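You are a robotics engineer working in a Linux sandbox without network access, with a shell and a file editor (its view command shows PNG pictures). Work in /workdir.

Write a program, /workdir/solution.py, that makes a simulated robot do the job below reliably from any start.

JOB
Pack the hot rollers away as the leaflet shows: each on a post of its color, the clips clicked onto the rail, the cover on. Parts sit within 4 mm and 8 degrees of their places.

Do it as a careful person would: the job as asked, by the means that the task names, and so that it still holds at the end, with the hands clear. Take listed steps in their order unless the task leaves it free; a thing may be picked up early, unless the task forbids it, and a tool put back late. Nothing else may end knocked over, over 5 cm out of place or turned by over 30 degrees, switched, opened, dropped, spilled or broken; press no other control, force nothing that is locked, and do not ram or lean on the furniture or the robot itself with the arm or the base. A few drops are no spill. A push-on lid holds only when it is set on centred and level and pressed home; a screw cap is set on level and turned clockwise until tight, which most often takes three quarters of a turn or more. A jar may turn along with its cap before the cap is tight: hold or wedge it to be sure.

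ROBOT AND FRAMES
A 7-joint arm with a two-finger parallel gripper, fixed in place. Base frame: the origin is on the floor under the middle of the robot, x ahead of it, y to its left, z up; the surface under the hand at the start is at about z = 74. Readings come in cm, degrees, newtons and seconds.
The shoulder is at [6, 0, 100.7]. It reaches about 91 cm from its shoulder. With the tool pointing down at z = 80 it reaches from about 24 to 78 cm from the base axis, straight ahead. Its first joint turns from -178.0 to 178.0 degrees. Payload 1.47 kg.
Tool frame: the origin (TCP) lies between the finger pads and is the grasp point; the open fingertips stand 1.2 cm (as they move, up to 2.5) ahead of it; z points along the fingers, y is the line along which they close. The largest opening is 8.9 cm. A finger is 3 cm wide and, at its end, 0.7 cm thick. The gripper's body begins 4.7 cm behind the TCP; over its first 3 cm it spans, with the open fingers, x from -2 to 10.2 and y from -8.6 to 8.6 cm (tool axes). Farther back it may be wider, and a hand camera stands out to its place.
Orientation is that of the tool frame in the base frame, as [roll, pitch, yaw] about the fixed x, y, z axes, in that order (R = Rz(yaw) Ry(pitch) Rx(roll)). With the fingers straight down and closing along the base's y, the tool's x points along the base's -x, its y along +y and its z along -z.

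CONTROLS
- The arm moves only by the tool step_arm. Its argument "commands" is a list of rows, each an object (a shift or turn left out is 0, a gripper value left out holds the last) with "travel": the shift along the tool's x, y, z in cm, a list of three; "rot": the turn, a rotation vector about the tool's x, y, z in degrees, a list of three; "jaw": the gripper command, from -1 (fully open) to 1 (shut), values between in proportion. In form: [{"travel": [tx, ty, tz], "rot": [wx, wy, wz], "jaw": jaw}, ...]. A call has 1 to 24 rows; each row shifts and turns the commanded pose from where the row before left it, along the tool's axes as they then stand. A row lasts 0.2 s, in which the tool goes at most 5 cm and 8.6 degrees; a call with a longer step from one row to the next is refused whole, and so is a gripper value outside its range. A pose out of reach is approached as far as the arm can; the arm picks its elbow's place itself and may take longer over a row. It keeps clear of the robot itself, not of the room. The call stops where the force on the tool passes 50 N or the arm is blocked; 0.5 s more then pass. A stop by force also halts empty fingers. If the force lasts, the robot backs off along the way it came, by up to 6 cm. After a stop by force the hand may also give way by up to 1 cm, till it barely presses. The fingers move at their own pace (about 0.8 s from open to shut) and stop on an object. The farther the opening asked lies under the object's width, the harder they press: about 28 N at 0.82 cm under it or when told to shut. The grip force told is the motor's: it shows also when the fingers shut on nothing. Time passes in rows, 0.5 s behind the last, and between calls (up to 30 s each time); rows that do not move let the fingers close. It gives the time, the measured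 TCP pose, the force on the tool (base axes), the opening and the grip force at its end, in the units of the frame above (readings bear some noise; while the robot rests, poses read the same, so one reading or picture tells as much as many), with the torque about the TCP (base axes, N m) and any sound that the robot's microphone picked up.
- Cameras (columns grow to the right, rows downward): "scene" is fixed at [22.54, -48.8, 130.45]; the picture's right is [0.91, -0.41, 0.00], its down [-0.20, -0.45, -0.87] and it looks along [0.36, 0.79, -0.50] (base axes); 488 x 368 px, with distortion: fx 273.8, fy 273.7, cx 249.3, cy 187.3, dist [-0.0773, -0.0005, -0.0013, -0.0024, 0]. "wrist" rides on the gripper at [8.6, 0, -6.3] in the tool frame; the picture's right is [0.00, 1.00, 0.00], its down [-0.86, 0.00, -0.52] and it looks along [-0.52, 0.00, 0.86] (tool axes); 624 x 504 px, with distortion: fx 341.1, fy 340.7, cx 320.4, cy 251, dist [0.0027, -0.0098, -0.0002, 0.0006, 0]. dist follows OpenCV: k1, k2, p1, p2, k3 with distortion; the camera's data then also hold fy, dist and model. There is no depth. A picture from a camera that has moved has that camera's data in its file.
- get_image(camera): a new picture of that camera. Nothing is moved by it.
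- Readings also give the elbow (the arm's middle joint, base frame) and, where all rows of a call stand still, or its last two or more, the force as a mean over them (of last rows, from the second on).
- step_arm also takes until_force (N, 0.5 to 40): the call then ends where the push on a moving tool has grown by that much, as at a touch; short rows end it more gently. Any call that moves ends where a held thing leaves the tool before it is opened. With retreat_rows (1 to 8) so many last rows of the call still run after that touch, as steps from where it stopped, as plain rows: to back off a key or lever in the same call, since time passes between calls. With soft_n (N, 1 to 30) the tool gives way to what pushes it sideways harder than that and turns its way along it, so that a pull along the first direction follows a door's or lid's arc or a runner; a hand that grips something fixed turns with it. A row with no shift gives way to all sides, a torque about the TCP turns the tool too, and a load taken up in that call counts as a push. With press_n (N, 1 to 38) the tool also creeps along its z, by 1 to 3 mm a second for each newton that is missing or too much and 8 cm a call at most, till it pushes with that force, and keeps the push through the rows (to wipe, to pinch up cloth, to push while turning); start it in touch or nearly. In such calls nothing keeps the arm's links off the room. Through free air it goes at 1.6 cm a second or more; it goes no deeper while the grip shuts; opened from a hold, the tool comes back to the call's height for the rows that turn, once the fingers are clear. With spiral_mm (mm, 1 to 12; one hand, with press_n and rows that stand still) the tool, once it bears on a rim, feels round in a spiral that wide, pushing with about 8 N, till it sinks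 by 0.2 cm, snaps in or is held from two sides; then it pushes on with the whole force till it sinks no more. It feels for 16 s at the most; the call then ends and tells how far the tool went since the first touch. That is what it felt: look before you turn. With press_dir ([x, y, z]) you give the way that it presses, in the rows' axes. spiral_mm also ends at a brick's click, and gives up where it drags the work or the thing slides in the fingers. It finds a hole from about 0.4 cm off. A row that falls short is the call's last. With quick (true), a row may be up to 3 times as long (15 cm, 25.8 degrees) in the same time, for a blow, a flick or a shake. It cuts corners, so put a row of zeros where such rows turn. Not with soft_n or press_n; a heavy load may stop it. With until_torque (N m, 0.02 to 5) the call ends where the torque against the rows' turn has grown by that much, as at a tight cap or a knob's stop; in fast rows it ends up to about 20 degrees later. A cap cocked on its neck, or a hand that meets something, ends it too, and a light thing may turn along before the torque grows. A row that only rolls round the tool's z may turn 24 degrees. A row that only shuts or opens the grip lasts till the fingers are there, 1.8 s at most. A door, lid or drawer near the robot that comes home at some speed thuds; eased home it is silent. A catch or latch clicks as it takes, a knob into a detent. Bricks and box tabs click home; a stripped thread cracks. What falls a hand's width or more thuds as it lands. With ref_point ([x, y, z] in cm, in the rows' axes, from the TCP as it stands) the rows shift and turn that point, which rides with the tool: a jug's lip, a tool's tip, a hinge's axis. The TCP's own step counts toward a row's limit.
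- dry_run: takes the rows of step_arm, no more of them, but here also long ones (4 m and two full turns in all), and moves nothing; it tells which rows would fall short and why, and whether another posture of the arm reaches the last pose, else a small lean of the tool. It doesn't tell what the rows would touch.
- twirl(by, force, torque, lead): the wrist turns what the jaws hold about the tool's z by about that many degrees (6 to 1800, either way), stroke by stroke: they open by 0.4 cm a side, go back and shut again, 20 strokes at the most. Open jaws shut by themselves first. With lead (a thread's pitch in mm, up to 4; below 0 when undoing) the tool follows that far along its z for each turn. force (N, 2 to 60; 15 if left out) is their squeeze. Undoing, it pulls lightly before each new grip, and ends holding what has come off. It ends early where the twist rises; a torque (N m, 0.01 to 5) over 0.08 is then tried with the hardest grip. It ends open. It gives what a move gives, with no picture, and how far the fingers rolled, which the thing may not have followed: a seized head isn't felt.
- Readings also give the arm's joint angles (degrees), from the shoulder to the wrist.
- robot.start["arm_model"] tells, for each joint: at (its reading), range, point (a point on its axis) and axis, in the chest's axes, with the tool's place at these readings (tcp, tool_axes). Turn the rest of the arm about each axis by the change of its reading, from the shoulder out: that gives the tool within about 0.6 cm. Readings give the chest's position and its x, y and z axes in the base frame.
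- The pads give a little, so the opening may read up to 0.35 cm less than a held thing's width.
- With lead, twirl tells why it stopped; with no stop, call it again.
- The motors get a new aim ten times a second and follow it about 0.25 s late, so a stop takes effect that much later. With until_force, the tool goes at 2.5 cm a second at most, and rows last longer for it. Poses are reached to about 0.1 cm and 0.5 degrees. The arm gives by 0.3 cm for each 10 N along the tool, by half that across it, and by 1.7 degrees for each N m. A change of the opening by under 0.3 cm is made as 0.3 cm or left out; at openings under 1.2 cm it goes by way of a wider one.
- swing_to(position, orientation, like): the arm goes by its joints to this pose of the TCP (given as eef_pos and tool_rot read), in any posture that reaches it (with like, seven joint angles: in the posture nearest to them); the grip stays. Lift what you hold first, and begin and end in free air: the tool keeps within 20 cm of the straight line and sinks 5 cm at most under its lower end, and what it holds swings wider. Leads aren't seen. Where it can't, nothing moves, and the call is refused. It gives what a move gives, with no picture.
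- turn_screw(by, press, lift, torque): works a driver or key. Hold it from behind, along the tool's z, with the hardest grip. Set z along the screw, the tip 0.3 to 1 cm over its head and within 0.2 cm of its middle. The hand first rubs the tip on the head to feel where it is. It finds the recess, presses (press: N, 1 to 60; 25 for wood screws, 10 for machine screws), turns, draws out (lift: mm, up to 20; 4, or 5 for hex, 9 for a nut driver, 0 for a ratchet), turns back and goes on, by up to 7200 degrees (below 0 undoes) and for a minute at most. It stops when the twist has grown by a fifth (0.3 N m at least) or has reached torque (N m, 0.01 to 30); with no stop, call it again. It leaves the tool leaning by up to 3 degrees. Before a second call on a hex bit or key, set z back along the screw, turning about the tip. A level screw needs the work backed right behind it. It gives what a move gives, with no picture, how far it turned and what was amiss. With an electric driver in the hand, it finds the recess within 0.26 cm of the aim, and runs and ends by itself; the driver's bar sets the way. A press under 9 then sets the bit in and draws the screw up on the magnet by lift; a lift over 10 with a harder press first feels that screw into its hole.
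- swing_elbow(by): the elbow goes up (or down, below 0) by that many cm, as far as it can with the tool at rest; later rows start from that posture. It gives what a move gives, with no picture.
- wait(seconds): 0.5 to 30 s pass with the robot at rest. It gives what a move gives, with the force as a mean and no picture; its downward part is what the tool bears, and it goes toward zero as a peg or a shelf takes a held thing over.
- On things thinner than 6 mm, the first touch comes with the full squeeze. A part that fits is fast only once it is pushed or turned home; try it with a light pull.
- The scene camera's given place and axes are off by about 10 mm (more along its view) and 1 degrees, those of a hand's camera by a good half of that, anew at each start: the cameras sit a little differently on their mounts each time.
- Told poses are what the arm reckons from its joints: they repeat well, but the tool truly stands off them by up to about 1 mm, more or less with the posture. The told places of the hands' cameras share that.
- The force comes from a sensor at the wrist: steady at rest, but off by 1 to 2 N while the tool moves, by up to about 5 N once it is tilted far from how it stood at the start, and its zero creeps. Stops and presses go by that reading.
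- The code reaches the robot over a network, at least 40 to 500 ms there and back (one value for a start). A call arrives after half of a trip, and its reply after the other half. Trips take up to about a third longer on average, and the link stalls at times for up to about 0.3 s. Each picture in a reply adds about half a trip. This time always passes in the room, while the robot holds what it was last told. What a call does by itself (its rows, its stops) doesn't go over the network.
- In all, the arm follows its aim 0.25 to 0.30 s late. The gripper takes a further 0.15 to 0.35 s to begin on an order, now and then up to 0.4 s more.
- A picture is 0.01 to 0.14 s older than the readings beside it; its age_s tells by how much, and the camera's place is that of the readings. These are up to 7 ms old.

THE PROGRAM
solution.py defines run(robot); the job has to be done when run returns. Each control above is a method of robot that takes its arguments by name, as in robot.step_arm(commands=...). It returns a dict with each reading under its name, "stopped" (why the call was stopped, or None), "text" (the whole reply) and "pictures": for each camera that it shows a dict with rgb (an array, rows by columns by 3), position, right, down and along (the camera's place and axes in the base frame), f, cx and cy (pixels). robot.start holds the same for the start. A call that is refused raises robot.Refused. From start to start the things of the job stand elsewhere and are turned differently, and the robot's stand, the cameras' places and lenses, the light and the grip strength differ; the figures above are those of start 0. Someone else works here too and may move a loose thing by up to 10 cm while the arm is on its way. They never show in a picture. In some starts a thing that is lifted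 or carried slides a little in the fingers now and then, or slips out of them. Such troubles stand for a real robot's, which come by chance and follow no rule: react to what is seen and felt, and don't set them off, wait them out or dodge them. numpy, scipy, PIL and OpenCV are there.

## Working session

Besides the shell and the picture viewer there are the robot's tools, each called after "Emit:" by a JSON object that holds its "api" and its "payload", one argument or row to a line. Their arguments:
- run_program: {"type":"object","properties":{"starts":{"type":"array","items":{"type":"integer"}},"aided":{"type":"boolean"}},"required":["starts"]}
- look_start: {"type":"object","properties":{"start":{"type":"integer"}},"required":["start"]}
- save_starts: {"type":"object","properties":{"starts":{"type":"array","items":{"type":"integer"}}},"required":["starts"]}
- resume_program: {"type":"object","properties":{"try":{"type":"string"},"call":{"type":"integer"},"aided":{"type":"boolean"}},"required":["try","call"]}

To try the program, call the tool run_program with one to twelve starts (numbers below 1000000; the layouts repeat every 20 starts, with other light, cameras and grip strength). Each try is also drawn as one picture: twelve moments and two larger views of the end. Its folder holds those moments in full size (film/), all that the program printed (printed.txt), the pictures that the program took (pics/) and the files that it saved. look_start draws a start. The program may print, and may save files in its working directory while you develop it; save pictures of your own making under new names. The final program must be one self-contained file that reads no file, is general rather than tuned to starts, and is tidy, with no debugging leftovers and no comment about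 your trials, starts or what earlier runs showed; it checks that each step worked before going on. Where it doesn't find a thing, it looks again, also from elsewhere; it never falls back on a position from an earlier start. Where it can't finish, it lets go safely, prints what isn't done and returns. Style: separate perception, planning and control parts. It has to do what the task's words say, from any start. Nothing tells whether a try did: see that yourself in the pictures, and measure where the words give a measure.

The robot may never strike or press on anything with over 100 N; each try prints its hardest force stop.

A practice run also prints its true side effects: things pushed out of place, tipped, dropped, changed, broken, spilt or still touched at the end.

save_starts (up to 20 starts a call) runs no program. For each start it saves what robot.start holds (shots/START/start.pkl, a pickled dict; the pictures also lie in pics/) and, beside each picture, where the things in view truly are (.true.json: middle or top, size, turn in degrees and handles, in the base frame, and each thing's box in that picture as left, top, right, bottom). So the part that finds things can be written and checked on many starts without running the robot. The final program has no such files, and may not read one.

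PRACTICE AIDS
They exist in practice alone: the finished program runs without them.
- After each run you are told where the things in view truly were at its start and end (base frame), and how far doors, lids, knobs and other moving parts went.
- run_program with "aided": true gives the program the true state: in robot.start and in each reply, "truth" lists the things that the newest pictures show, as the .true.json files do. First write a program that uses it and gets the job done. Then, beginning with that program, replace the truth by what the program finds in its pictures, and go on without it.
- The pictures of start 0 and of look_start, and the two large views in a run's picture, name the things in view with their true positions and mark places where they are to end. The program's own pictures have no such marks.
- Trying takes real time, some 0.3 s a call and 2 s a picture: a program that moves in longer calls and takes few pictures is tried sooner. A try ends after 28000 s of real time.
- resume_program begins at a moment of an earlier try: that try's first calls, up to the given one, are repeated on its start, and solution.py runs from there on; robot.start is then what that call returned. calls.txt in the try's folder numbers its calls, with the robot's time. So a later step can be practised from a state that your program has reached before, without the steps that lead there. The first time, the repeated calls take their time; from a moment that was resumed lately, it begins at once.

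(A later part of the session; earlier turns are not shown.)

View /workdir/v/scene0.png

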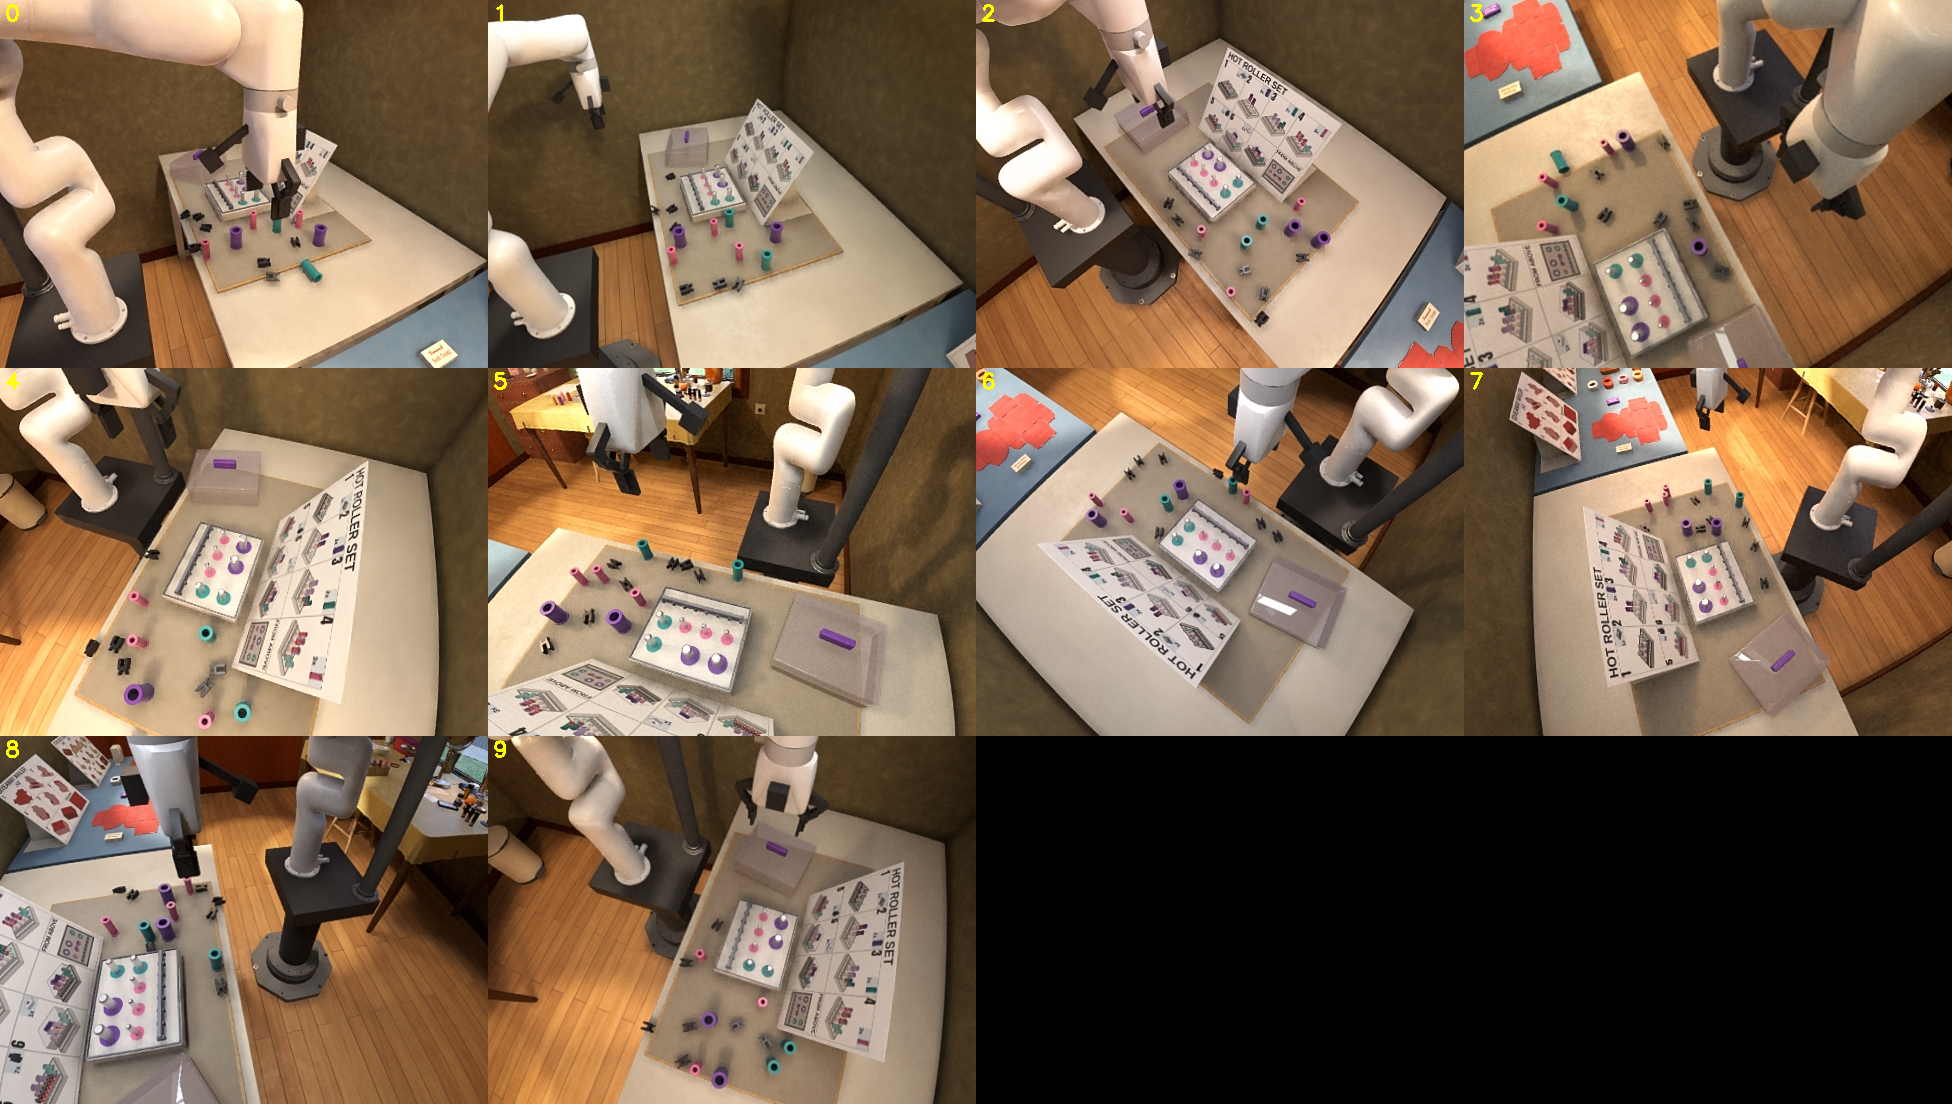

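View /workdir/v/wrist0.png

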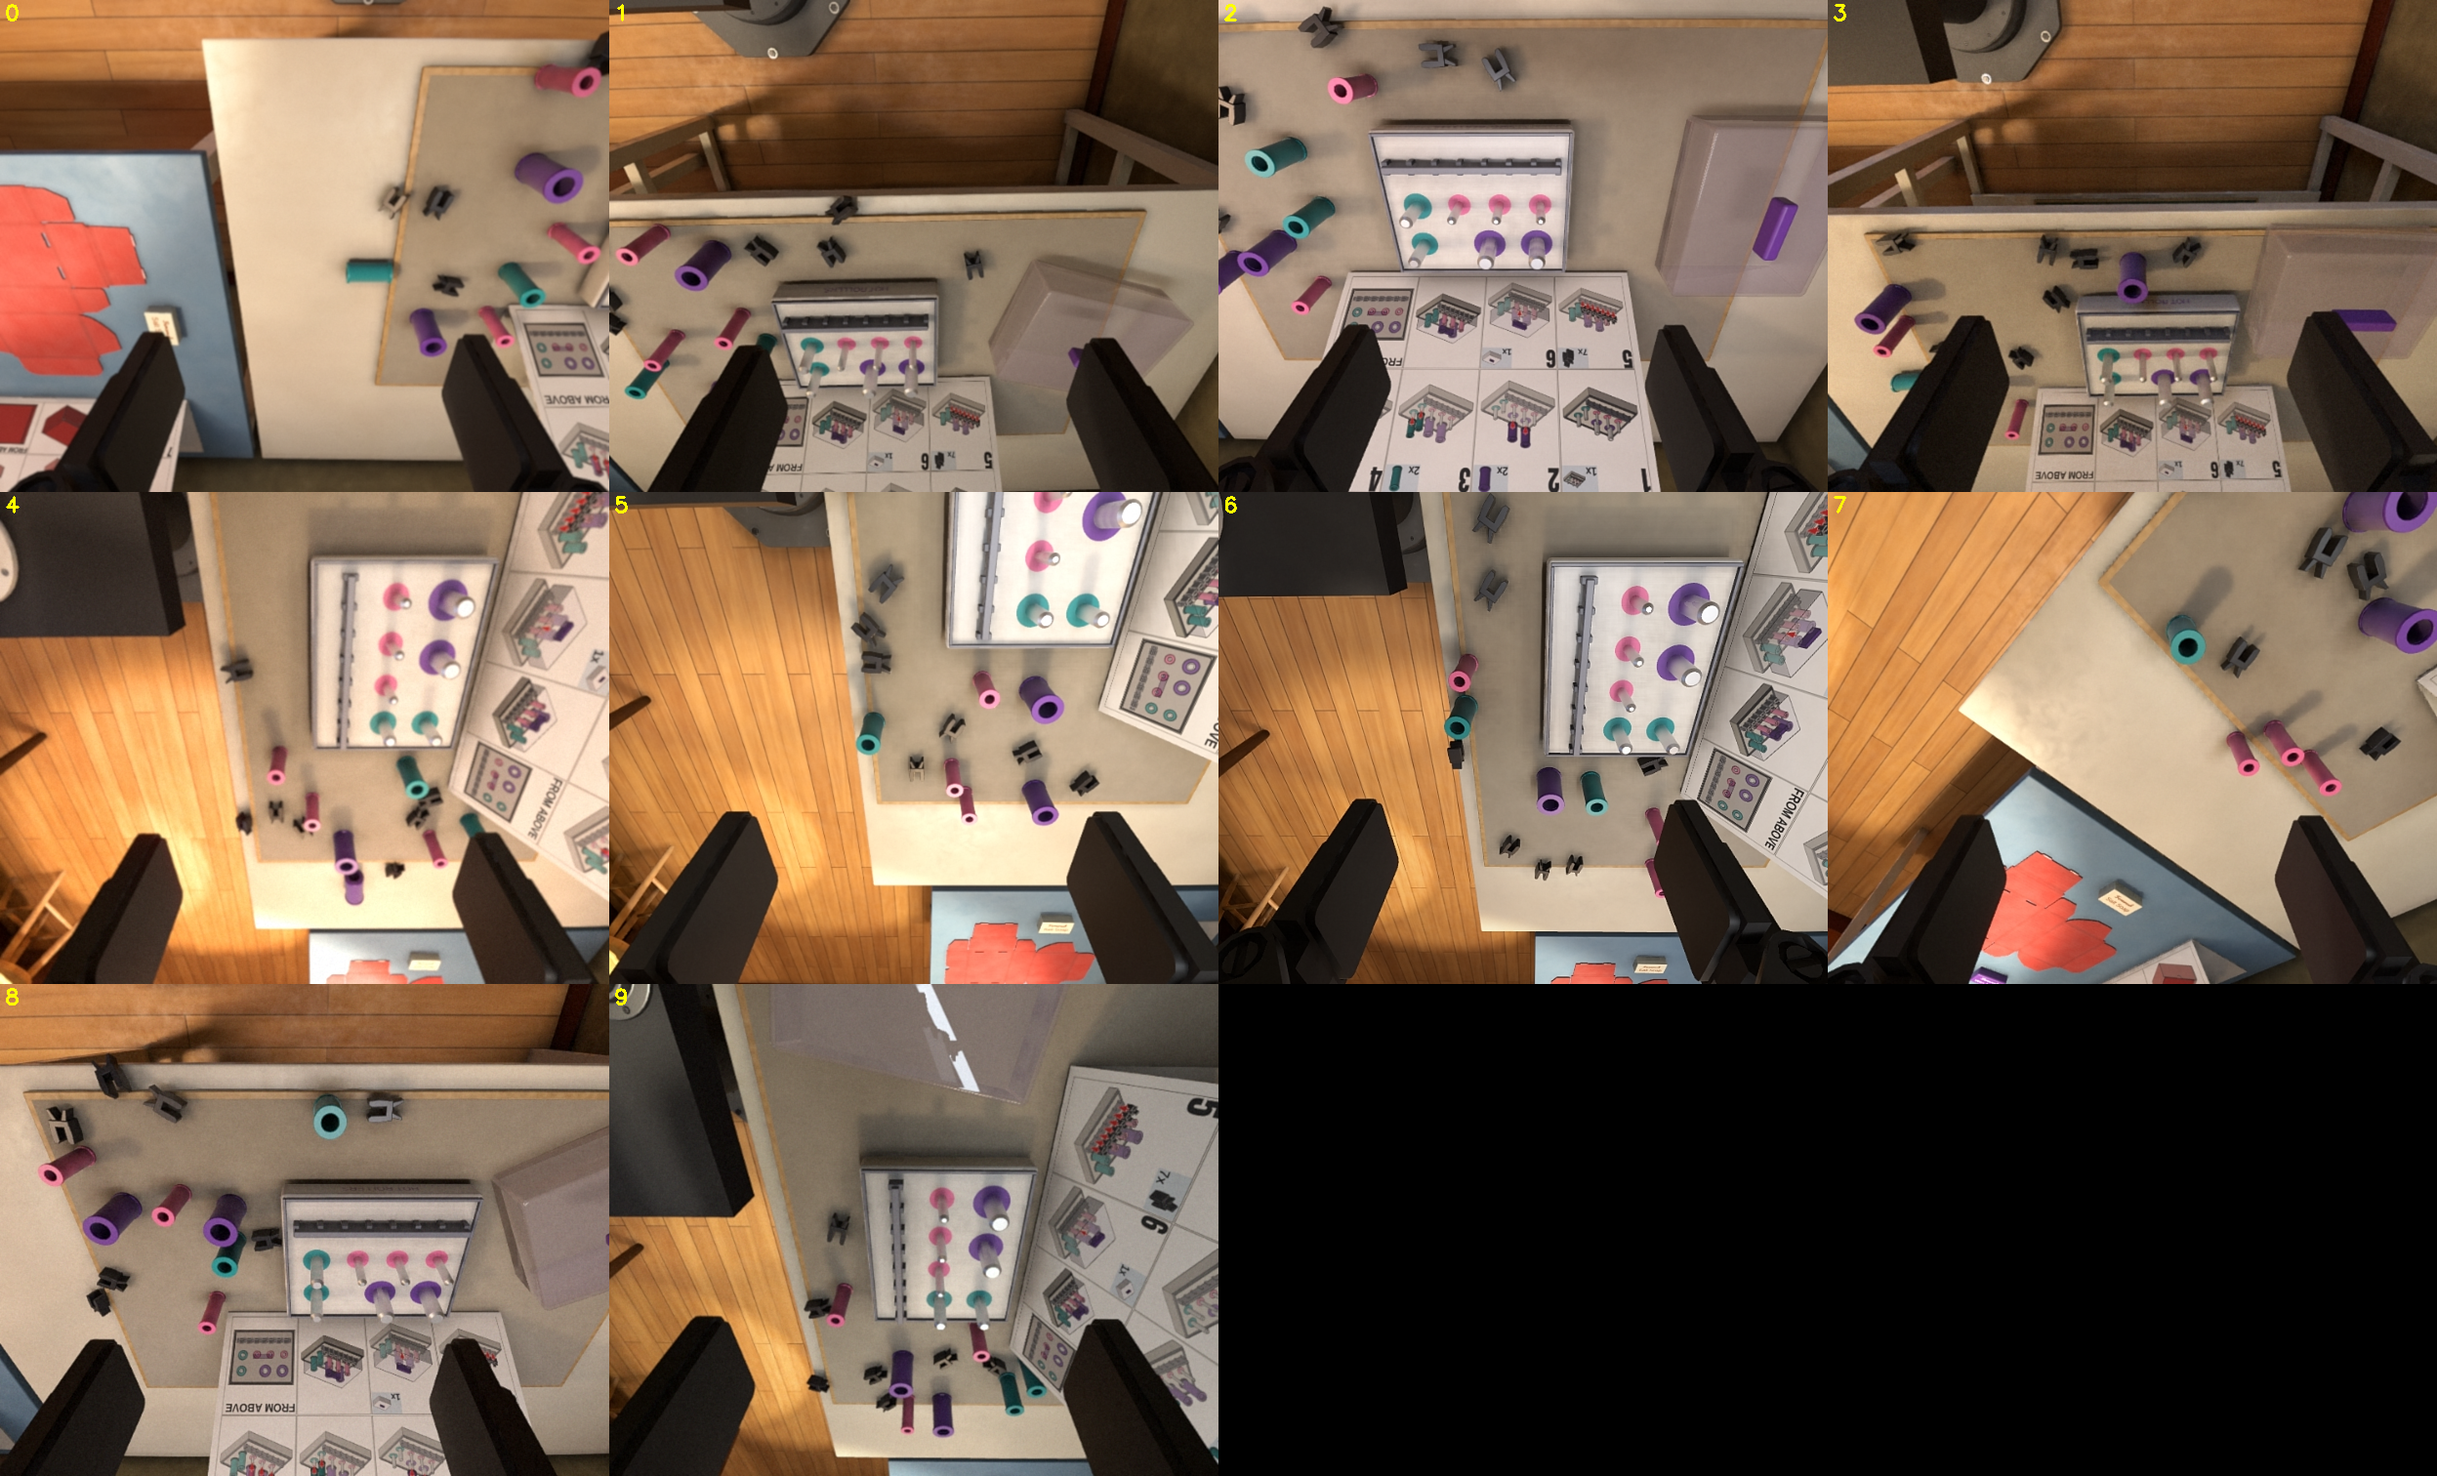

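```bash
cd /workdir; python3 -c "
import json,pickle,collections
for s in range(20):
    t=json.load(open(f'shots/{s}/pics/000_scene.true.json'))['things']
    st=pickle.load(open(f'shots/{s}/start.pkl','rb'))
    print(s,st['eef_pos'],st['tool_rot'],st['chest position'],st['pictures']['scene']['position'],st['pictures']['wrist']['f'],st['pictures']['wrist']['rgb'].shape, st['joint angles'])
    for x in t: print('   ',*[v for k,v in x.items() if k!='box'])
" > truth.txt; tail -n +101 truth.txt
```

```text
6 [18.95, 37.75, 108.36] [180.0, 0.0, 180.0] [-0.01, -0.0, 100.7] [  5.26  64.67 145.75] 341.1 (504, 624, 3) [71.7, -15.4, -0.5, 113.8, -0.2, 81.6, -108.7]
    large purple roller [56.4, 63.8, 78.0] [3.7, 3.5, 6.2] -94.0 0 [74.9, 81.1]
    large purple roller [41.8, 40.4, 78.0] [3.7, 3.5, 6.2] 30.0 0 [74.9, 81.1]
    medium teal roller [42.2, 46.7, 78.0] [3.0, 2.9, 6.2] 61.0 0 [74.9, 81.1]
    medium teal roller [29.8, 29.1, 78.0] [3.0, 2.9, 6.2] -65.0 0 [74.9, 81.1]
    small pink roller [61.3, 59.5, 78.0] [2.3, 2.2, 6.2] 108.0 0 [74.9, 81.1]
    small pink roller [24.0, 30.0, 78.0] [2.3, 2.2, 6.2] 2.0 0 [74.9, 81.1]
    small pink roller [49.1, 57.4, 78.0] [2.3, 2.2, 6.2] 28.0 0 [74.9, 81.1]
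    clear cover [-6.2, 47.6, 79.8] [21.6, 17.6, 9.8] 11.0 0 [74.9, 84.7]
    claw clip [9.1, 33.8, 75.8] [1.8, 2.3, 3.6] -37.0 90 [74.9, 76.7]
    claw clip [61.2, 45.4, 75.8] [1.8, 2.3, 3.6] -17.0 90 [74.9, 76.7]
    claw clip [15.6, 33.4, 75.8] [1.8, 2.3, 3.6] -39.0 90 [74.9, 76.7]
    claw clip [38.5, 55.2, 75.8] [1.8, 2.3, 3.6] 122.0 90 [74.9, 76.7]
    claw clip [37.7, 26.9, 75.1] [1.8, 2.3, 3.6] -89.0 92 [73.9, 76.3]
    claw clip [56.3, 34.0, 75.8] [1.8, 2.3, 3.6] -35.0 90 [74.9, 76.7]
    claw clip [62.2, 39.8, 75.8] [1.8, 2.3, 3.6] -27.0 90 [74.9, 76.7]
    roller heater [24.0, 49.0, 79.1] [23.2, 19.2, 8.4] 0.0 0 [74.9, 83.3]
7 [51.81, 4.95, 104.37] [-179.7, 0.2, 179.9] [0.0, 0.0, 100.71] [ 22.28  64.41 145.84] 341.1 (504, 624, 3) [97.3, -28.3, -75.1, 107.1, -27.9, 81.8, -151.5]
    large purple roller [50.4, 29.2, 78.0] [3.7, 3.5, 6.2] -62.0 0 [74.9, 81.1]
    large purple roller [41.2, 24.6, 78.0] [3.7, 3.5, 6.2] 50.0 0 [74.9, 81.1]
    medium teal roller [51.9, 9.2, 78.0] [3.0, 2.9, 6.2] -69.0 0 [74.9, 81.1]
    medium teal roller [38.4, 10.0, 78.0] [3.0, 2.9, 6.2] 6.0 0 [74.9, 81.1]
    small pink roller [65.8, 17.3, 77.1] [2.3, 2.2, 6.2] 72.0 0 [74.0, 80.2]
    small pink roller [63.6, 21.4, 78.0] [2.3, 2.2, 6.2] 155.0 0 [74.9, 81.1]
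    small pink roller [67.9, 26.7, 78.0] [2.3, 2.2, 6.2] 162.0 0 [74.9, 81.1]
    clear cover [7.6, 56.6, 79.8] [21.6, 17.6, 9.8] 62.0 0 [74.9, 84.7]
    claw clip [32.9, 16.9, 75.8] [1.8, 2.3, 3.6] 91.0 90 [74.9, 76.7]
    claw clip [54.5, 15.5, 75.8] [1.8, 2.3, 3.6] -33.0 90 [74.9, 76.7]
    claw clip [44.8, 21.4, 75.8] [1.8, 2.3, 3.6] -24.0 90 [74.9, 76.7]
    claw clip [26.4, 24.5, 75.8] [1.8, 2.3, 3.6] -90.0 90 [74.9, 76.7]
    claw clip [65.3, 34.5, 75.8] [1.8, 2.3, 3.6] -35.0 90 [74.9, 76.7]
    claw clip [18.8, 36.1, 75.8] [1.8, 2.3, 3.6] -64.0 90 [74.9, 76.7]
    claw clip [46.6, 26.4, 75.8] [1.8, 2.3, 3.6] 35.0 90 [74.9, 76.7]
8 [41.91, 32.28, 107.53] [-180.0, 0.0, -179.9] [-0.0, -0.01, 100.69] [ 39.81  64.07 130.03] 341.1 (504, 624, 3) [41.1, 0.8, 0.8, 98.3, 0.0, 80.9, -138.2]
    large purple roller [52.6, 9.5, 78.0] [3.7, 3.5, 6.2] -153.0 0 [74.9, 81.1]
    large purple roller [52.8, 22.8, 78.0] [3.7, 3.5, 6.2] 90.0 0 [74.9, 81.1]
    medium teal roller [57.7, 22.6, 78.0] [3.0, 2.9, 6.2] -107.0 0 [74.9, 81.1]
    medium teal roller [40.8, 34.7, 78.0] [3.0, 2.9, 6.2] 60.0 0 [74.9, 81.1]
    small pink roller [50.8, 16.9, 78.0] [2.3, 2.2, 6.2] -132.0 0 [74.9, 81.1]
    small pink roller [46.0, 6.6, 78.0] [2.3, 2.2, 6.2] 170.0 0 [74.9, 81.1]
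    small pink roller [68.0, 18.8, 78.0] [2.3, 2.2, 6.2] 65.0 0 [74.9, 81.1]
    clear cover [51.4, 68.1, 79.8] [21.6, 17.6, 9.8] -62.0 0 [74.9, 84.7]
    claw clip [42.3, 6.1, 75.8] [1.8, 2.3, 3.6] 176.0 90 [74.9, 76.7]
    claw clip [57.1, 27.1, 75.8] [1.8, 2.3, 3.6] 104.0 90 [74.9, 76.7]
    claw clip [40.1, 17.6, 75.8] [1.8, 2.3, 3.6] -131.0 90 [74.9, 76.7]
    claw clip [37.5, 12.4, 75.2] [1.8, 2.3, 3.6] -176.0 113 [73.6, 76.9]
    claw clip [64.0, 4.8, 75.8] [1.8, 2.3, 3.6] 67.0 90 [74.9, 76.7]
    claw clip [69.0, 0.9, 75.3] [1.8, 2.3, 3.6] -90.0 92 [73.9, 76.7]
    claw clip [40.7, 40.7, 75.8] [1.8, 2.3, 3.6] 97.0 90 [74.9, 76.7]
    roller heater [59.0, 41.0, 79.1] [23.2, 19.2, 8.4] -90.0 0 [74.9, 83.3]
9 [2.13, 45.86, 107.17] [-180.0, 0.0, 180.0] [-0.01, 0.01, 100.7] [ 39.48  49.83 145.79] 341.1 (504, 624, 3) [94.4, -3.7, 0.4, 103.9, 0.0, 79.8, -85.2]
    large purple roller [55.4, 50.2, 78.0] [3.7, 3.5, 6.2] -133.0 0 [74.9, 81.1]
    large purple roller [43.3, 43.1, 78.0] [3.7, 3.5, 6.2] -17.0 0 [74.9, 81.1]
    medium teal roller [43.4, 64.3, 78.0] [3.0, 2.9, 6.2] 25.0 0 [74.9, 81.1]
    medium teal roller [48.7, 61.7, 78.0] [3.0, 2.9, 6.2] -13.0 0 [74.9, 81.1]
    small pink roller [55.1, 43.9, 78.0] [2.3, 2.2, 6.2] 105.0 0 [74.9, 81.1]
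    small pink roller [34.9, 54.8, 78.0] [2.3, 2.2, 6.2] -23.0 0 [74.9, 81.1]
    small pink roller [27.9, 34.9, 78.0] [2.3, 2.2, 6.2] 14.0 0 [74.9, 81.1]
    clear cover [-10.1, 46.3, 79.8] [21.6, 17.6, 9.8] 78.0 0 [74.9, 84.7]
    claw clip [16.9, 35.6, 75.8] [1.8, 2.3, 3.6] 167.0 90 [74.9, 76.7]
    claw clip [42.5, 50.3, 75.8] [1.8, 2.3, 3.6] 134.0 90 [74.9, 76.7]
    claw clip [46.9, 38.3, 75.8] [1.8, 2.3, 3.6] 123.0 90 [74.9, 76.7]
    claw clip [50.7, 27.5, 75.2] [1.8, 2.3, 3.6] -90.0 75 [73.9, 76.6]
    claw clip [44.2, 58.7, 75.8] [1.8, 2.3, 3.6] -126.0 90 [74.9, 76.7]
    claw clip [55.6, 39.7, 75.8] [1.8, 2.3, 3.6] -46.0 90 [74.9, 76.7]
    claw clip [30.9, 30.9, 75.8] [1.8, 2.3, 3.6] 104.0 90 [74.9, 76.7]
    roller heater [19.0, 49.0, 79.1] [23.2, 19.2, 8.4] 0.0 0 [74.9, 83.3]
10 [37.61, 10.82, 107.16] [180.0, 0.0, -179.9] [0.01, 0.01, 100.73] [  5.6   49.31 130.  ] 341.1 (504, 624, 3) [69.2, -37.3, -35.8, 125.2, -20.8, 86.7, -139.6]
    large purple roller [35.3, 24.7, 78.0] [3.7, 3.5, 6.2] 134.0 0 [74.9, 81.1]
    large purple roller [30.8, 50.6, 78.0] [3.7, 3.5, 6.2] -21.0 0 [74.9, 81.1]
    medium teal roller [27.0, 30.1, 78.0] [3.0, 2.9, 6.2] -56.0 0 [74.9, 81.1]
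    medium teal roller [10.1, 52.4, 78.0] [3.0, 2.9, 6.2] -115.0 0 [74.9, 81.1]
    small pink roller [37.1, 47.7, 78.0] [2.3, 2.2, 6.2] -46.0 0 [74.9, 81.1]
    small pink roller [16.2, 39.1, 78.0] [2.3, 2.2, 6.2] -140.0 0 [74.9, 81.1]
    small pink roller [54.5, 49.7, 78.0] [2.3, 2.2, 6.2] 42.0 0 [74.9, 81.1]
    claw clip [38.2, 40.4, 75.8] [1.8, 2.3, 3.6] 179.0 90 [74.9, 76.7]
    claw clip [24.2, 43.2, 75.8] [1.8, 2.3, 3.6] 143.0 90 [74.9, 76.7]
    claw clip [50.0, 47.0, 75.8] [1.8, 2.3, 3.6] -65.0 90 [74.9, 76.7]
    claw clip [41.0, 33.9, 75.8] [1.8, 2.3, 3.6] -162.0 90 [74.9, 76.7]
    claw clip [36.8, 32.3, 75.8] [1.8, 2.3, 3.6] 4.0 90 [74.9, 76.7]
    claw clip [45.5, 36.6, 75.8] [1.8, 2.3, 3.6] -61.0 90 [74.9, 76.7]
    claw clip [38.2, 53.5, 75.8] [1.8, 2.3, 3.6] -99.0 90 [74.9, 76.7]
11 [33.24, 39.41, 109.52] [-180.0, 0.1, -179.8] [-0.0, 0.0, 100.69] [ 21.93  64.25 129.89] 341.1 (504, 624, 3) [53.4, 0.4, 2.0, 95.5, -0.1, 84.2, -124.8]
    large purple roller [11.6, 52.2, 78.0] [3.7, 3.5, 6.2] -51.0 0 [74.9, 81.1]
    large purple roller [50.1, 30.4, 78.0] [3.7, 3.5, 6.2] 64.0 0 [74.9, 81.1]
    medium teal roller [31.6, 24.0, 78.0] [3.0, 2.9, 6.2] -17.0 0 [74.9, 81.1]
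    medium teal roller [46.5, 26.1, 78.0] [3.0, 2.9, 6.2] -19.0 0 [74.9, 81.1]
    small pink roller [40.2, 21.2, 78.0] [2.3, 2.2, 6.2] -30.0 0 [74.9, 81.1]
    small pink roller [45.0, 40.9, 78.0] [2.3, 2.2, 6.2] 118.0 0 [74.9, 81.1]
    small pink roller [58.3, 41.4, 78.0] [2.3, 2.2, 6.2] -43.0 0 [74.9, 81.1]
    clear cover [2.8, 72.1, 79.8] [21.6, 17.6, 9.8] -121.0 0 [74.9, 84.7]
    claw clip [30.3, 31.3, 75.8] [1.8, 2.3, 3.6] -173.0 90 [74.9, 76.7]
    claw clip [46.6, 45.0, 75.8] [1.8, 2.3, 3.6] 24.0 90 [74.9, 76.7]
    claw clip [57.4, 28.8, 75.1] [1.8, 2.3, 3.6] -77.0 92 [73.9, 76.3]
    claw clip [55.6, 38.3, 75.8] [1.8, 2.3, 3.6] 133.0 90 [74.9, 76.7]
    claw clip [37.8, 35.6, 75.8] [1.8, 2.3, 3.6] -104.0 90 [74.9, 76.7]
    claw clip [31.0, 40.0, 75.8] [1.8, 2.3, 3.6] 149.0 90 [74.9, 76.7]
    claw clip [35.8, 42.9, 75.8] [1.8, 2.3, 3.6] -159.0 90 [74.9, 76.7]
    roller heater [26.9, 56.6, 79.1] [23.2, 19.2, 8.4] -45.0 0 [74.9, 83.3]
12 [27.92, 41.01, 106.72] [-180.0, 0.0, -179.9] [-0.01, -0.0, 100.7] [ 39.82  64.19 129.94] 341.1 (504, 624, 3) [61.2, -2.8, 0.6, 103.7, 0.0, 79.1, -118.2]
    large purple roller [48.8, 26.5, 78.0] [3.7, 3.5, 6.2] -171.0 0 [74.9, 81.1]
    large purple roller [61.7, 8.8, 78.0] [3.7, 3.5, 6.2] -110.0 0 [74.9, 81.1]
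    medium teal roller [34.2, 38.8, 78.0] [3.0, 2.9, 6.2] 179.0 0 [74.9, 81.1]
    medium teal roller [68.2, 14.8, 78.0] [3.0, 2.9, 6.2] 111.0 0 [74.9, 81.1]
    small pink roller [54.9, 10.4, 78.0] [2.3, 2.2, 6.2] 107.0 0 [74.9, 81.1]
    small pink roller [45.9, 12.3, 78.0] [2.3, 2.2, 6.2] 155.0 0 [74.9, 81.1]
    small pink roller [47.3, 5.6, 77.1] [2.3, 2.2, 6.2] -2.0 0 [74.0, 80.2]
    clear cover [50.0, 74.0, 79.8] [21.6, 17.6, 9.8] -33.0 0 [74.9, 84.7]
    claw clip [35.3, 26.8, 75.8] [1.8, 2.3, 3.6] 174.0 90 [74.9, 76.7]
    claw clip [39.2, 11.1, 75.8] [1.8, 2.3, 3.6] -10.0 90 [74.9, 76.7]
    claw clip [48.9, 20.5, 75.8] [1.8, 2.3, 3.6] 166.0 90 [74.9, 76.7]
    claw clip [31.8, 21.5, 74.9] [1.8, 2.3, 3.6] 164.0 90 [74.0, 75.8]
    claw clip [35.3, 33.1, 75.8] [1.8, 2.3, 3.6] 1.0 90 [74.9, 76.7]
    claw clip [32.9, 11.8, 75.3] [1.8, 2.3, 3.6] 176.0 94 [73.9, 76.8]
    claw clip [52.7, 16.3, 75.8] [1.8, 2.3, 3.6] -37.0 90 [74.9, 76.7]
    roller heater [54.0, 46.0, 79.1] [23.2, 19.2, 8.4] -90.0 0 [74.9, 83.3]
13 [39.29, 10.34, 104.98] [-180.0, 0.0, -180.0] [-0.01, 0.01, 100.69] [  5.96  64.38 130.22] 341.1 (504, 624, 3) [64.3, -33.3, -36.0, 127.0, -19.1, 81.4, -143.9]
    large purple roller [71.2, 10.6, 78.0] [3.7, 3.5, 6.2] 171.0 0 [74.9, 81.1]
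    large purple roller [50.5, 23.8, 78.0] [3.7, 3.5, 6.2] 68.0 0 [74.9, 81.1]
    medium teal roller [48.3, 7.0, 78.0] [3.0, 2.9, 6.2] -104.0 0 [74.9, 81.1]
    medium teal roller [54.0, 2.4, 78.0] [3.0, 2.9, 6.2] -56.0 0 [74.9, 81.1]
    small pink roller [70.1, 4.2, 78.0] [2.3, 2.2, 6.2] -43.0 0 [74.9, 81.1]
    small pink roller [43.8, 41.1, 78.0] [2.3, 2.2, 6.2] 50.0 0 [74.9, 81.1]
    small pink roller [59.9, 8.6, 78.0] [2.3, 2.2, 6.2] -123.0 0 [74.9, 81.1]
    clear cover [55.1, 71.2, 79.8] [21.6, 17.6, 9.8] -93.0 0 [74.9, 84.7]
    claw clip [41.5, 45.5, 75.8] [1.8, 2.3, 3.6] 153.0 90 [74.9, 76.7]
    claw clip [40.1, 35.0, 75.8] [1.8, 2.3, 3.6] -137.0 90 [74.9, 76.7]
    claw clip [37.3, 21.4, 75.2] [1.8, 2.3, 3.6] 180.0 77 [73.7, 76.6]
    claw clip [71.8, 15.8, 75.8] [1.8, 2.3, 3.6] 109.0 90 [74.9, 76.7]
    claw clip [41.5, 13.5, 75.8] [1.8, 2.3, 3.6] 116.0 90 [74.9, 76.7]
    claw clip [43.2, 2.4, 75.8] [1.8, 2.3, 3.6] -83.0 90 [74.9, 76.7]
    claw clip [68.0, 26.6, 75.8] [1.8, 2.3, 3.6] -109.0 90 [74.9, 76.7]
14 [40.71, 22.02, 107.14] [180.0, 0.0, 180.0] [-0.02, 0.0, 100.71] [ 22.03  49.43 129.81] 341.1 (504, 624, 3) [54.5, -14.1, -19.3, 113.6, -4.7, 79.7, -143.4]
    large purple roller [65.3, 9.9, 78.0] [3.7, 3.5, 6.2] -179.0 0 [74.9, 81.1]
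    large purple roller [59.3, 11.4, 78.0] [3.7, 3.5, 6.2] 46.0 0 [74.9, 81.1]
    medium teal roller [42.5, 29.3, 78.0] [3.0, 2.9, 6.2] -41.0 0 [74.9, 81.1]
    medium teal roller [38.7, 43.4, 78.0] [3.0, 2.9, 6.2] -179.0 0 [74.9, 81.1]
    small pink roller [54.4, 20.9, 78.0] [2.3, 2.2, 6.2] 12.0 0 [74.9, 81.1]
    small pink roller [45.9, 9.2, 78.0] [2.3, 2.2, 6.2] -147.0 0 [74.9, 81.1]
    small pink roller [35.6, 20.3, 78.0] [2.3, 2.2, 6.2] 34.0 0 [74.9, 81.1]
    clear cover [45.4, 77.3, 79.8] [21.6, 17.6, 9.8] -49.0 0 [74.9, 84.7]
    claw clip [41.4, 48.2, 75.8] [1.8, 2.3, 3.6] 17.0 90 [74.9, 76.7]
    claw clip [36.7, 9.8, 75.8] [1.8, 2.3, 3.6] -20.0 90 [74.9, 76.7]
    claw clip [41.4, 54.5, 75.8] [1.8, 2.3, 3.6] -162.0 90 [74.9, 76.7]
    claw clip [52.2, 31.7, 75.8] [1.8, 2.3, 3.6] 120.0 90 [74.9, 76.7]
    claw clip [70.6, 14.0, 75.8] [1.8, 2.3, 3.6] -78.0 90 [74.9, 76.7]
    claw clip [66.0, 17.9, 75.8] [1.8, 2.3, 3.6] -63.0 90 [74.9, 76.7]
    claw clip [39.3, 14.5, 75.8] [1.8, 2.3, 3.6] -24.0 90 [74.9, 76.7]
    roller heater [54.0, 46.0, 79.1] [23.2, 19.2, 8.4] -90.0 0 [74.9, 83.3]
15 [15.38, 36.49, 104.09] [180.0, 0.0, 180.0] [-0.02, 0.0, 100.72] [  5.24  64.91 129.71] 341.1 (504, 624, 3) [76.3, -19.9, -0.6, 124.7, -0.2, 75.1, -104.2]
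    large purple roller [40.7, 43.2, 78.0] [3.7, 3.5, 6.2] 23.0 0 [74.9, 81.1]
    large purple roller [59.1, 34.1, 78.0] [3.7, 3.5, 6.2] -16.0 0 [74.9, 81.1]
    medium teal roller [20.9, 36.0, 78.0] [3.0, 2.9, 6.2] -124.0 0 [74.9, 81.1]
    medium teal roller [33.1, 37.1, 78.0] [3.0, 2.9, 6.2] 77.0 0 [74.9, 81.1]
    small pink roller [54.1, 30.3, 78.0] [2.3, 2.2, 6.2] -122.0 0 [74.9, 81.1]
    small pink roller [45.3, 23.0, 78.0] [2.3, 2.2, 6.2] -95.0 0 [74.9, 81.1]
    small pink roller [38.9, 23.8, 78.0] [2.3, 2.2, 6.2] 34.0 0 [74.9, 81.1]
    clear cover [4.6, 74.2, 79.8] [21.6, 17.6, 9.8] 130.0 0 [74.9, 84.7]
    claw clip [19.4, 44.5, 75.8] [1.8, 2.3, 3.6] 168.0 90 [74.9, 76.7]
    claw clip [40.2, 36.3, 75.8] [1.8, 2.3, 3.6] -8.0 90 [74.9, 76.7]
    claw clip [24.1, 31.0, 75.8] [1.8, 2.3, 3.6] -129.0 90 [74.9, 76.7]
    claw clip [50.6, 39.7, 75.8] [1.8, 2.3, 3.6] -9.0 90 [74.9, 76.7]
    claw clip [63.1, 37.6, 75.8] [1.8, 2.3, 3.6] -21.0 90 [74.9, 76.7]
    claw clip [29.3, 26.6, 75.8] [1.8, 2.3, 3.6] -138.0 90 [74.9, 76.7]
    claw clip [35.9, 20.6, 75.8] [1.8, 2.3, 3.6] 102.0 90 [74.9, 76.7]
    roller heater [26.9, 56.6, 79.1] [23.2, 19.2, 8.4] -45.0 0 [74.9, 83.3]
16 [39.2, -0.38, 105.01] [179.9, 0.0, 179.9] [-0.0, 0.01, 100.68] [ 39.64  49.64 145.78] 341.1 (504, 624, 3) [81.7, -61.2, -48.8, 126.2, -42.1, 100.4, -136.4]
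    large purple roller [52.7, 37.7, 78.0] [3.7, 3.5, 6.2] 141.0 0 [74.9, 81.1]
    large purple roller [49.0, 42.5, 78.0] [3.7, 3.5, 6.2] 49.0 0 [74.9, 81.1]
    medium teal roller [75.1, 29.5, 75.4] [3.0, 2.9, 6.2] 51.0 90 [73.4, 77.5]
    medium teal roller [37.3, 23.5, 78.0] [3.0, 2.9, 6.2] 5.0 0 [74.9, 81.1]
    small pink roller [57.3, 22.6, 78.0] [2.3, 2.2, 6.2] 16.0 0 [74.9, 81.1]
    small pink roller [52.7, 30.5, 78.0] [2.3, 2.2, 6.2] -175.0 0 [74.9, 81.1]
    small pink roller [48.4, 12.7, 78.0] [2.3, 2.2, 6.2] 50.0 0 [74.9, 81.1]
    clear cover [7.1, 65.3, 79.8] [21.6, 17.6, 9.8] 135.0 0 [74.9, 84.7]
    claw clip [26.7, 30.1, 75.8] [1.8, 2.3, 3.6] 60.0 90 [74.9, 76.7]
    claw clip [32.8, 25.9, 75.8] [1.8, 2.3, 3.6] 167.0 90 [74.9, 76.7]
    claw clip [21.5, 39.5, 75.8] [1.8, 2.3, 3.6] -96.0 90 [74.9, 76.7]
    claw clip [42.0, 32.7, 75.8] [1.8, 2.3, 3.6] 144.0 90 [74.9, 76.7]
    claw clip [62.9, 38.2, 75.8] [1.8, 2.3, 3.6] -149.0 90 [74.9, 76.7]
    claw clip [56.3, 13.7, 75.1] [1.8, 2.3, 3.6] -26.0 92 [73.9, 76.3]
    claw clip [59.6, 41.4, 75.8] [1.8, 2.3, 3.6] -123.0 90 [74.9, 76.7]
17 [33.12, -38.47, 110.08] [-179.9, 0.0, -180.0] [-0.01, -0.0, 100.69] [  5.81 -64.54 146.02] 341.1 (504, 624, 3) [-54.7, -1.2, -0.2, 96.3, 0.0, 84.8, 125.1]
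    large purple roller [36.9, -38.5, 78.0] [3.7, 3.5, 6.2] 122.0 0 [74.9, 81.1]
    large purple roller [34.5, -52.9, 78.0] [3.7, 3.5, 6.2] 94.0 0 [74.9, 81.1]
    medium teal roller [50.9, -47.8, 78.0] [3.0, 2.9, 6.2] 123.0 0 [74.9, 81.1]
    medium teal roller [42.7, -57.5, 78.0] [3.0, 2.9, 6.2] 5.0 0 [74.9, 81.1]
    small pink roller [50.8, -61.7, 75.1] [2.3, 2.2, 6.2] -9.0 90 [73.7, 76.5]
    small pink roller [43.7, -52.3, 78.0] [2.3, 2.2, 6.2] -156.0 0 [74.9, 81.1]
    small pink roller [45.1, -40.0, 78.0] [2.3, 2.2, 6.2] 147.0 0 [74.9, 81.1]
    clear cover [35.7, 11.1, 79.8] [21.6, 17.6, 9.8] -153.0 0 [74.9, 84.7]
    claw clip [29.5, -33.5, 75.8] [1.8, 2.3, 3.6] -149.0 90 [74.9, 76.7]
    claw clip [59.9, -46.9, 75.8] [1.8, 2.3, 3.6] 98.0 90 [74.9, 76.7]
    claw clip [29.7, -25.7, 75.8] [1.8, 2.3, 3.6] 108.0 90 [74.9, 76.7]
    claw clip [27.8, -15.1, 75.8] [1.8, 2.3, 3.6] -132.0 90 [74.9, 76.7]
    claw clip [25.3, -41.6, 75.8] [1.8, 2.3, 3.6] -172.0 90 [74.9, 76.7]
    claw clip [37.7, -59.3, 75.3] [1.8, 2.3, 3.6] -57.0 92 [73.9, 76.7]
    claw clip [24.7, -38.0, 75.8] [1.8, 2.3, 3.6] 149.0 90 [74.9, 76.7]
    roller heater [44.0, -19.0, 79.1] [23.2, 19.2, 8.4] -90.0 0 [74.9, 83.3]
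18 [46.33, 16.37, 102.79] [179.9, 0.0, 180.0] [-0.01, -0.01, 100.71] [  5.33  64.06 130.07] 341.1 (504, 624, 3) [99.2, -25.1, -65.5, 115.0, -23.2, 77.1, -138.6]
    large purple roller [54.3, 40.4, 78.0] [3.7, 3.5, 6.2] 74.0 0 [74.9, 81.1]
    large purple roller [56.0, 46.7, 78.0] [3.7, 3.5, 6.2] -61.0 0 [74.9, 81.1]
    medium teal roller [43.1, 52.6, 78.0] [3.0, 2.9, 6.2] 171.0 0 [74.9, 81.1]
    medium teal roller [57.0, 33.1, 78.0] [3.0, 2.9, 6.2] -50.0 0 [74.9, 81.1]
    small pink roller [52.4, 53.8, 78.0] [2.3, 2.2, 6.2] 137.0 0 [74.9, 81.1]
    small pink roller [57.6, 52.7, 78.0] [2.3, 2.2, 6.2] 165.0 0 [74.9, 81.1]
    small pink roller [49.9, 64.1, 78.0] [2.3, 2.2, 6.2] -77.0 0 [74.9, 81.1]
    clear cover [-13.1, 40.1, 79.8] [21.6, 17.6, 9.8] -5.0 0 [74.9, 84.7]
    claw clip [34.0, 44.3, 75.8] [1.8, 2.3, 3.6] 133.0 90 [74.9, 76.7]
    claw clip [20.1, 33.1, 75.8] [1.8, 2.3, 3.6] -136.0 90 [74.9, 76.7]
    claw clip [13.7, 34.9, 75.8] [1.8, 2.3, 3.6] 16.0 90 [74.9, 76.7]
    claw clip [57.4, 60.3, 75.8] [1.8, 2.3, 3.6] 48.0 90 [74.9, 76.7]
    claw clip [31.4, 27.3, 75.2] [1.8, 2.3, 3.6] -76.0 112 [73.6, 76.9]
    claw clip [41.3, 29.3, 75.8] [1.8, 2.3, 3.6] -105.0 90 [74.9, 76.7]
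    claw clip [38.9, 42.8, 75.8] [1.8, 2.3, 3.6] -171.0 90 [74.9, 76.7]
19 [47.85, -10.07, 101.61] [180.0, 0.0, 180.0] [-0.01, -0.01, 100.7] [ 22.51  49.19 130.04] 341.1 (504, 624, 3) [-55.8, -11.9, 38.8, 118.5, 7.8, 70.9, 159.9]
    large purple roller [42.9, 20.0, 78.0] [3.7, 3.5, 6.2] -157.0 0 [74.9, 81.1]
    large purple roller [60.3, 15.5, 78.0] [3.7, 3.5, 6.2] 156.0 0 [74.9, 81.1]
    medium teal roller [75.5, 15.0, 78.0] [3.0, 2.9, 6.2] -70.0 0 [74.9, 81.1]
    medium teal roller [52.8, 5.7, 78.0] [3.0, 2.9, 6.2] -80.0 0 [74.9, 81.1]
    small pink roller [51.7, 23.3, 78.0] [2.3, 2.2, 6.2] -72.0 0 [74.9, 81.1]
    small pink roller [58.5, 3.9, 78.0] [2.3, 2.2, 6.2] -84.0 0 [74.9, 81.1]
    small pink roller [47.7, 0.7, 77.1] [2.3, 2.2, 6.2] 82.0 0 [74.0, 80.2]
    clear cover [48.0, 66.6, 79.8] [21.6, 17.6, 9.8] -179.0 0 [74.9, 84.7]
    claw clip [43.6, 52.0, 75.8] [1.8, 2.3, 3.6] 127.0 90 [74.9, 76.7]
    claw clip [46.2, 6.7, 75.8] [1.8, 2.3, 3.6] -166.0 90 [74.9, 76.7]
    claw clip [41.9, 0.6, 75.3] [1.8, 2.3, 3.6] -90.0 107 [73.8, 76.9]
    claw clip [43.2, 34.2, 75.8] [1.8, 2.3, 3.6] -91.0 90 [74.9, 76.7]
    claw clip [67.4, 2.2, 75.8] [1.8, 2.3, 3.6] -96.0 90 [74.9, 76.7]
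    claw clip [60.2, 23.5, 75.8] [1.8, 2.3, 3.6] 107.0 90 [74.9, 76.7]
    claw clip [73.8, 7.9, 75.8] [1.8, 2.3, 3.6] -172.0 90 [74.9, 76.7]
    red mailer left inner wall [63.3, -37.3, 74.1] [[63.3, -35.3, 74.1]] turns [1.0, 0.0, 0.0] [63.3, -40.0, 74.1] 0.0 [90.0, 0.0]
```

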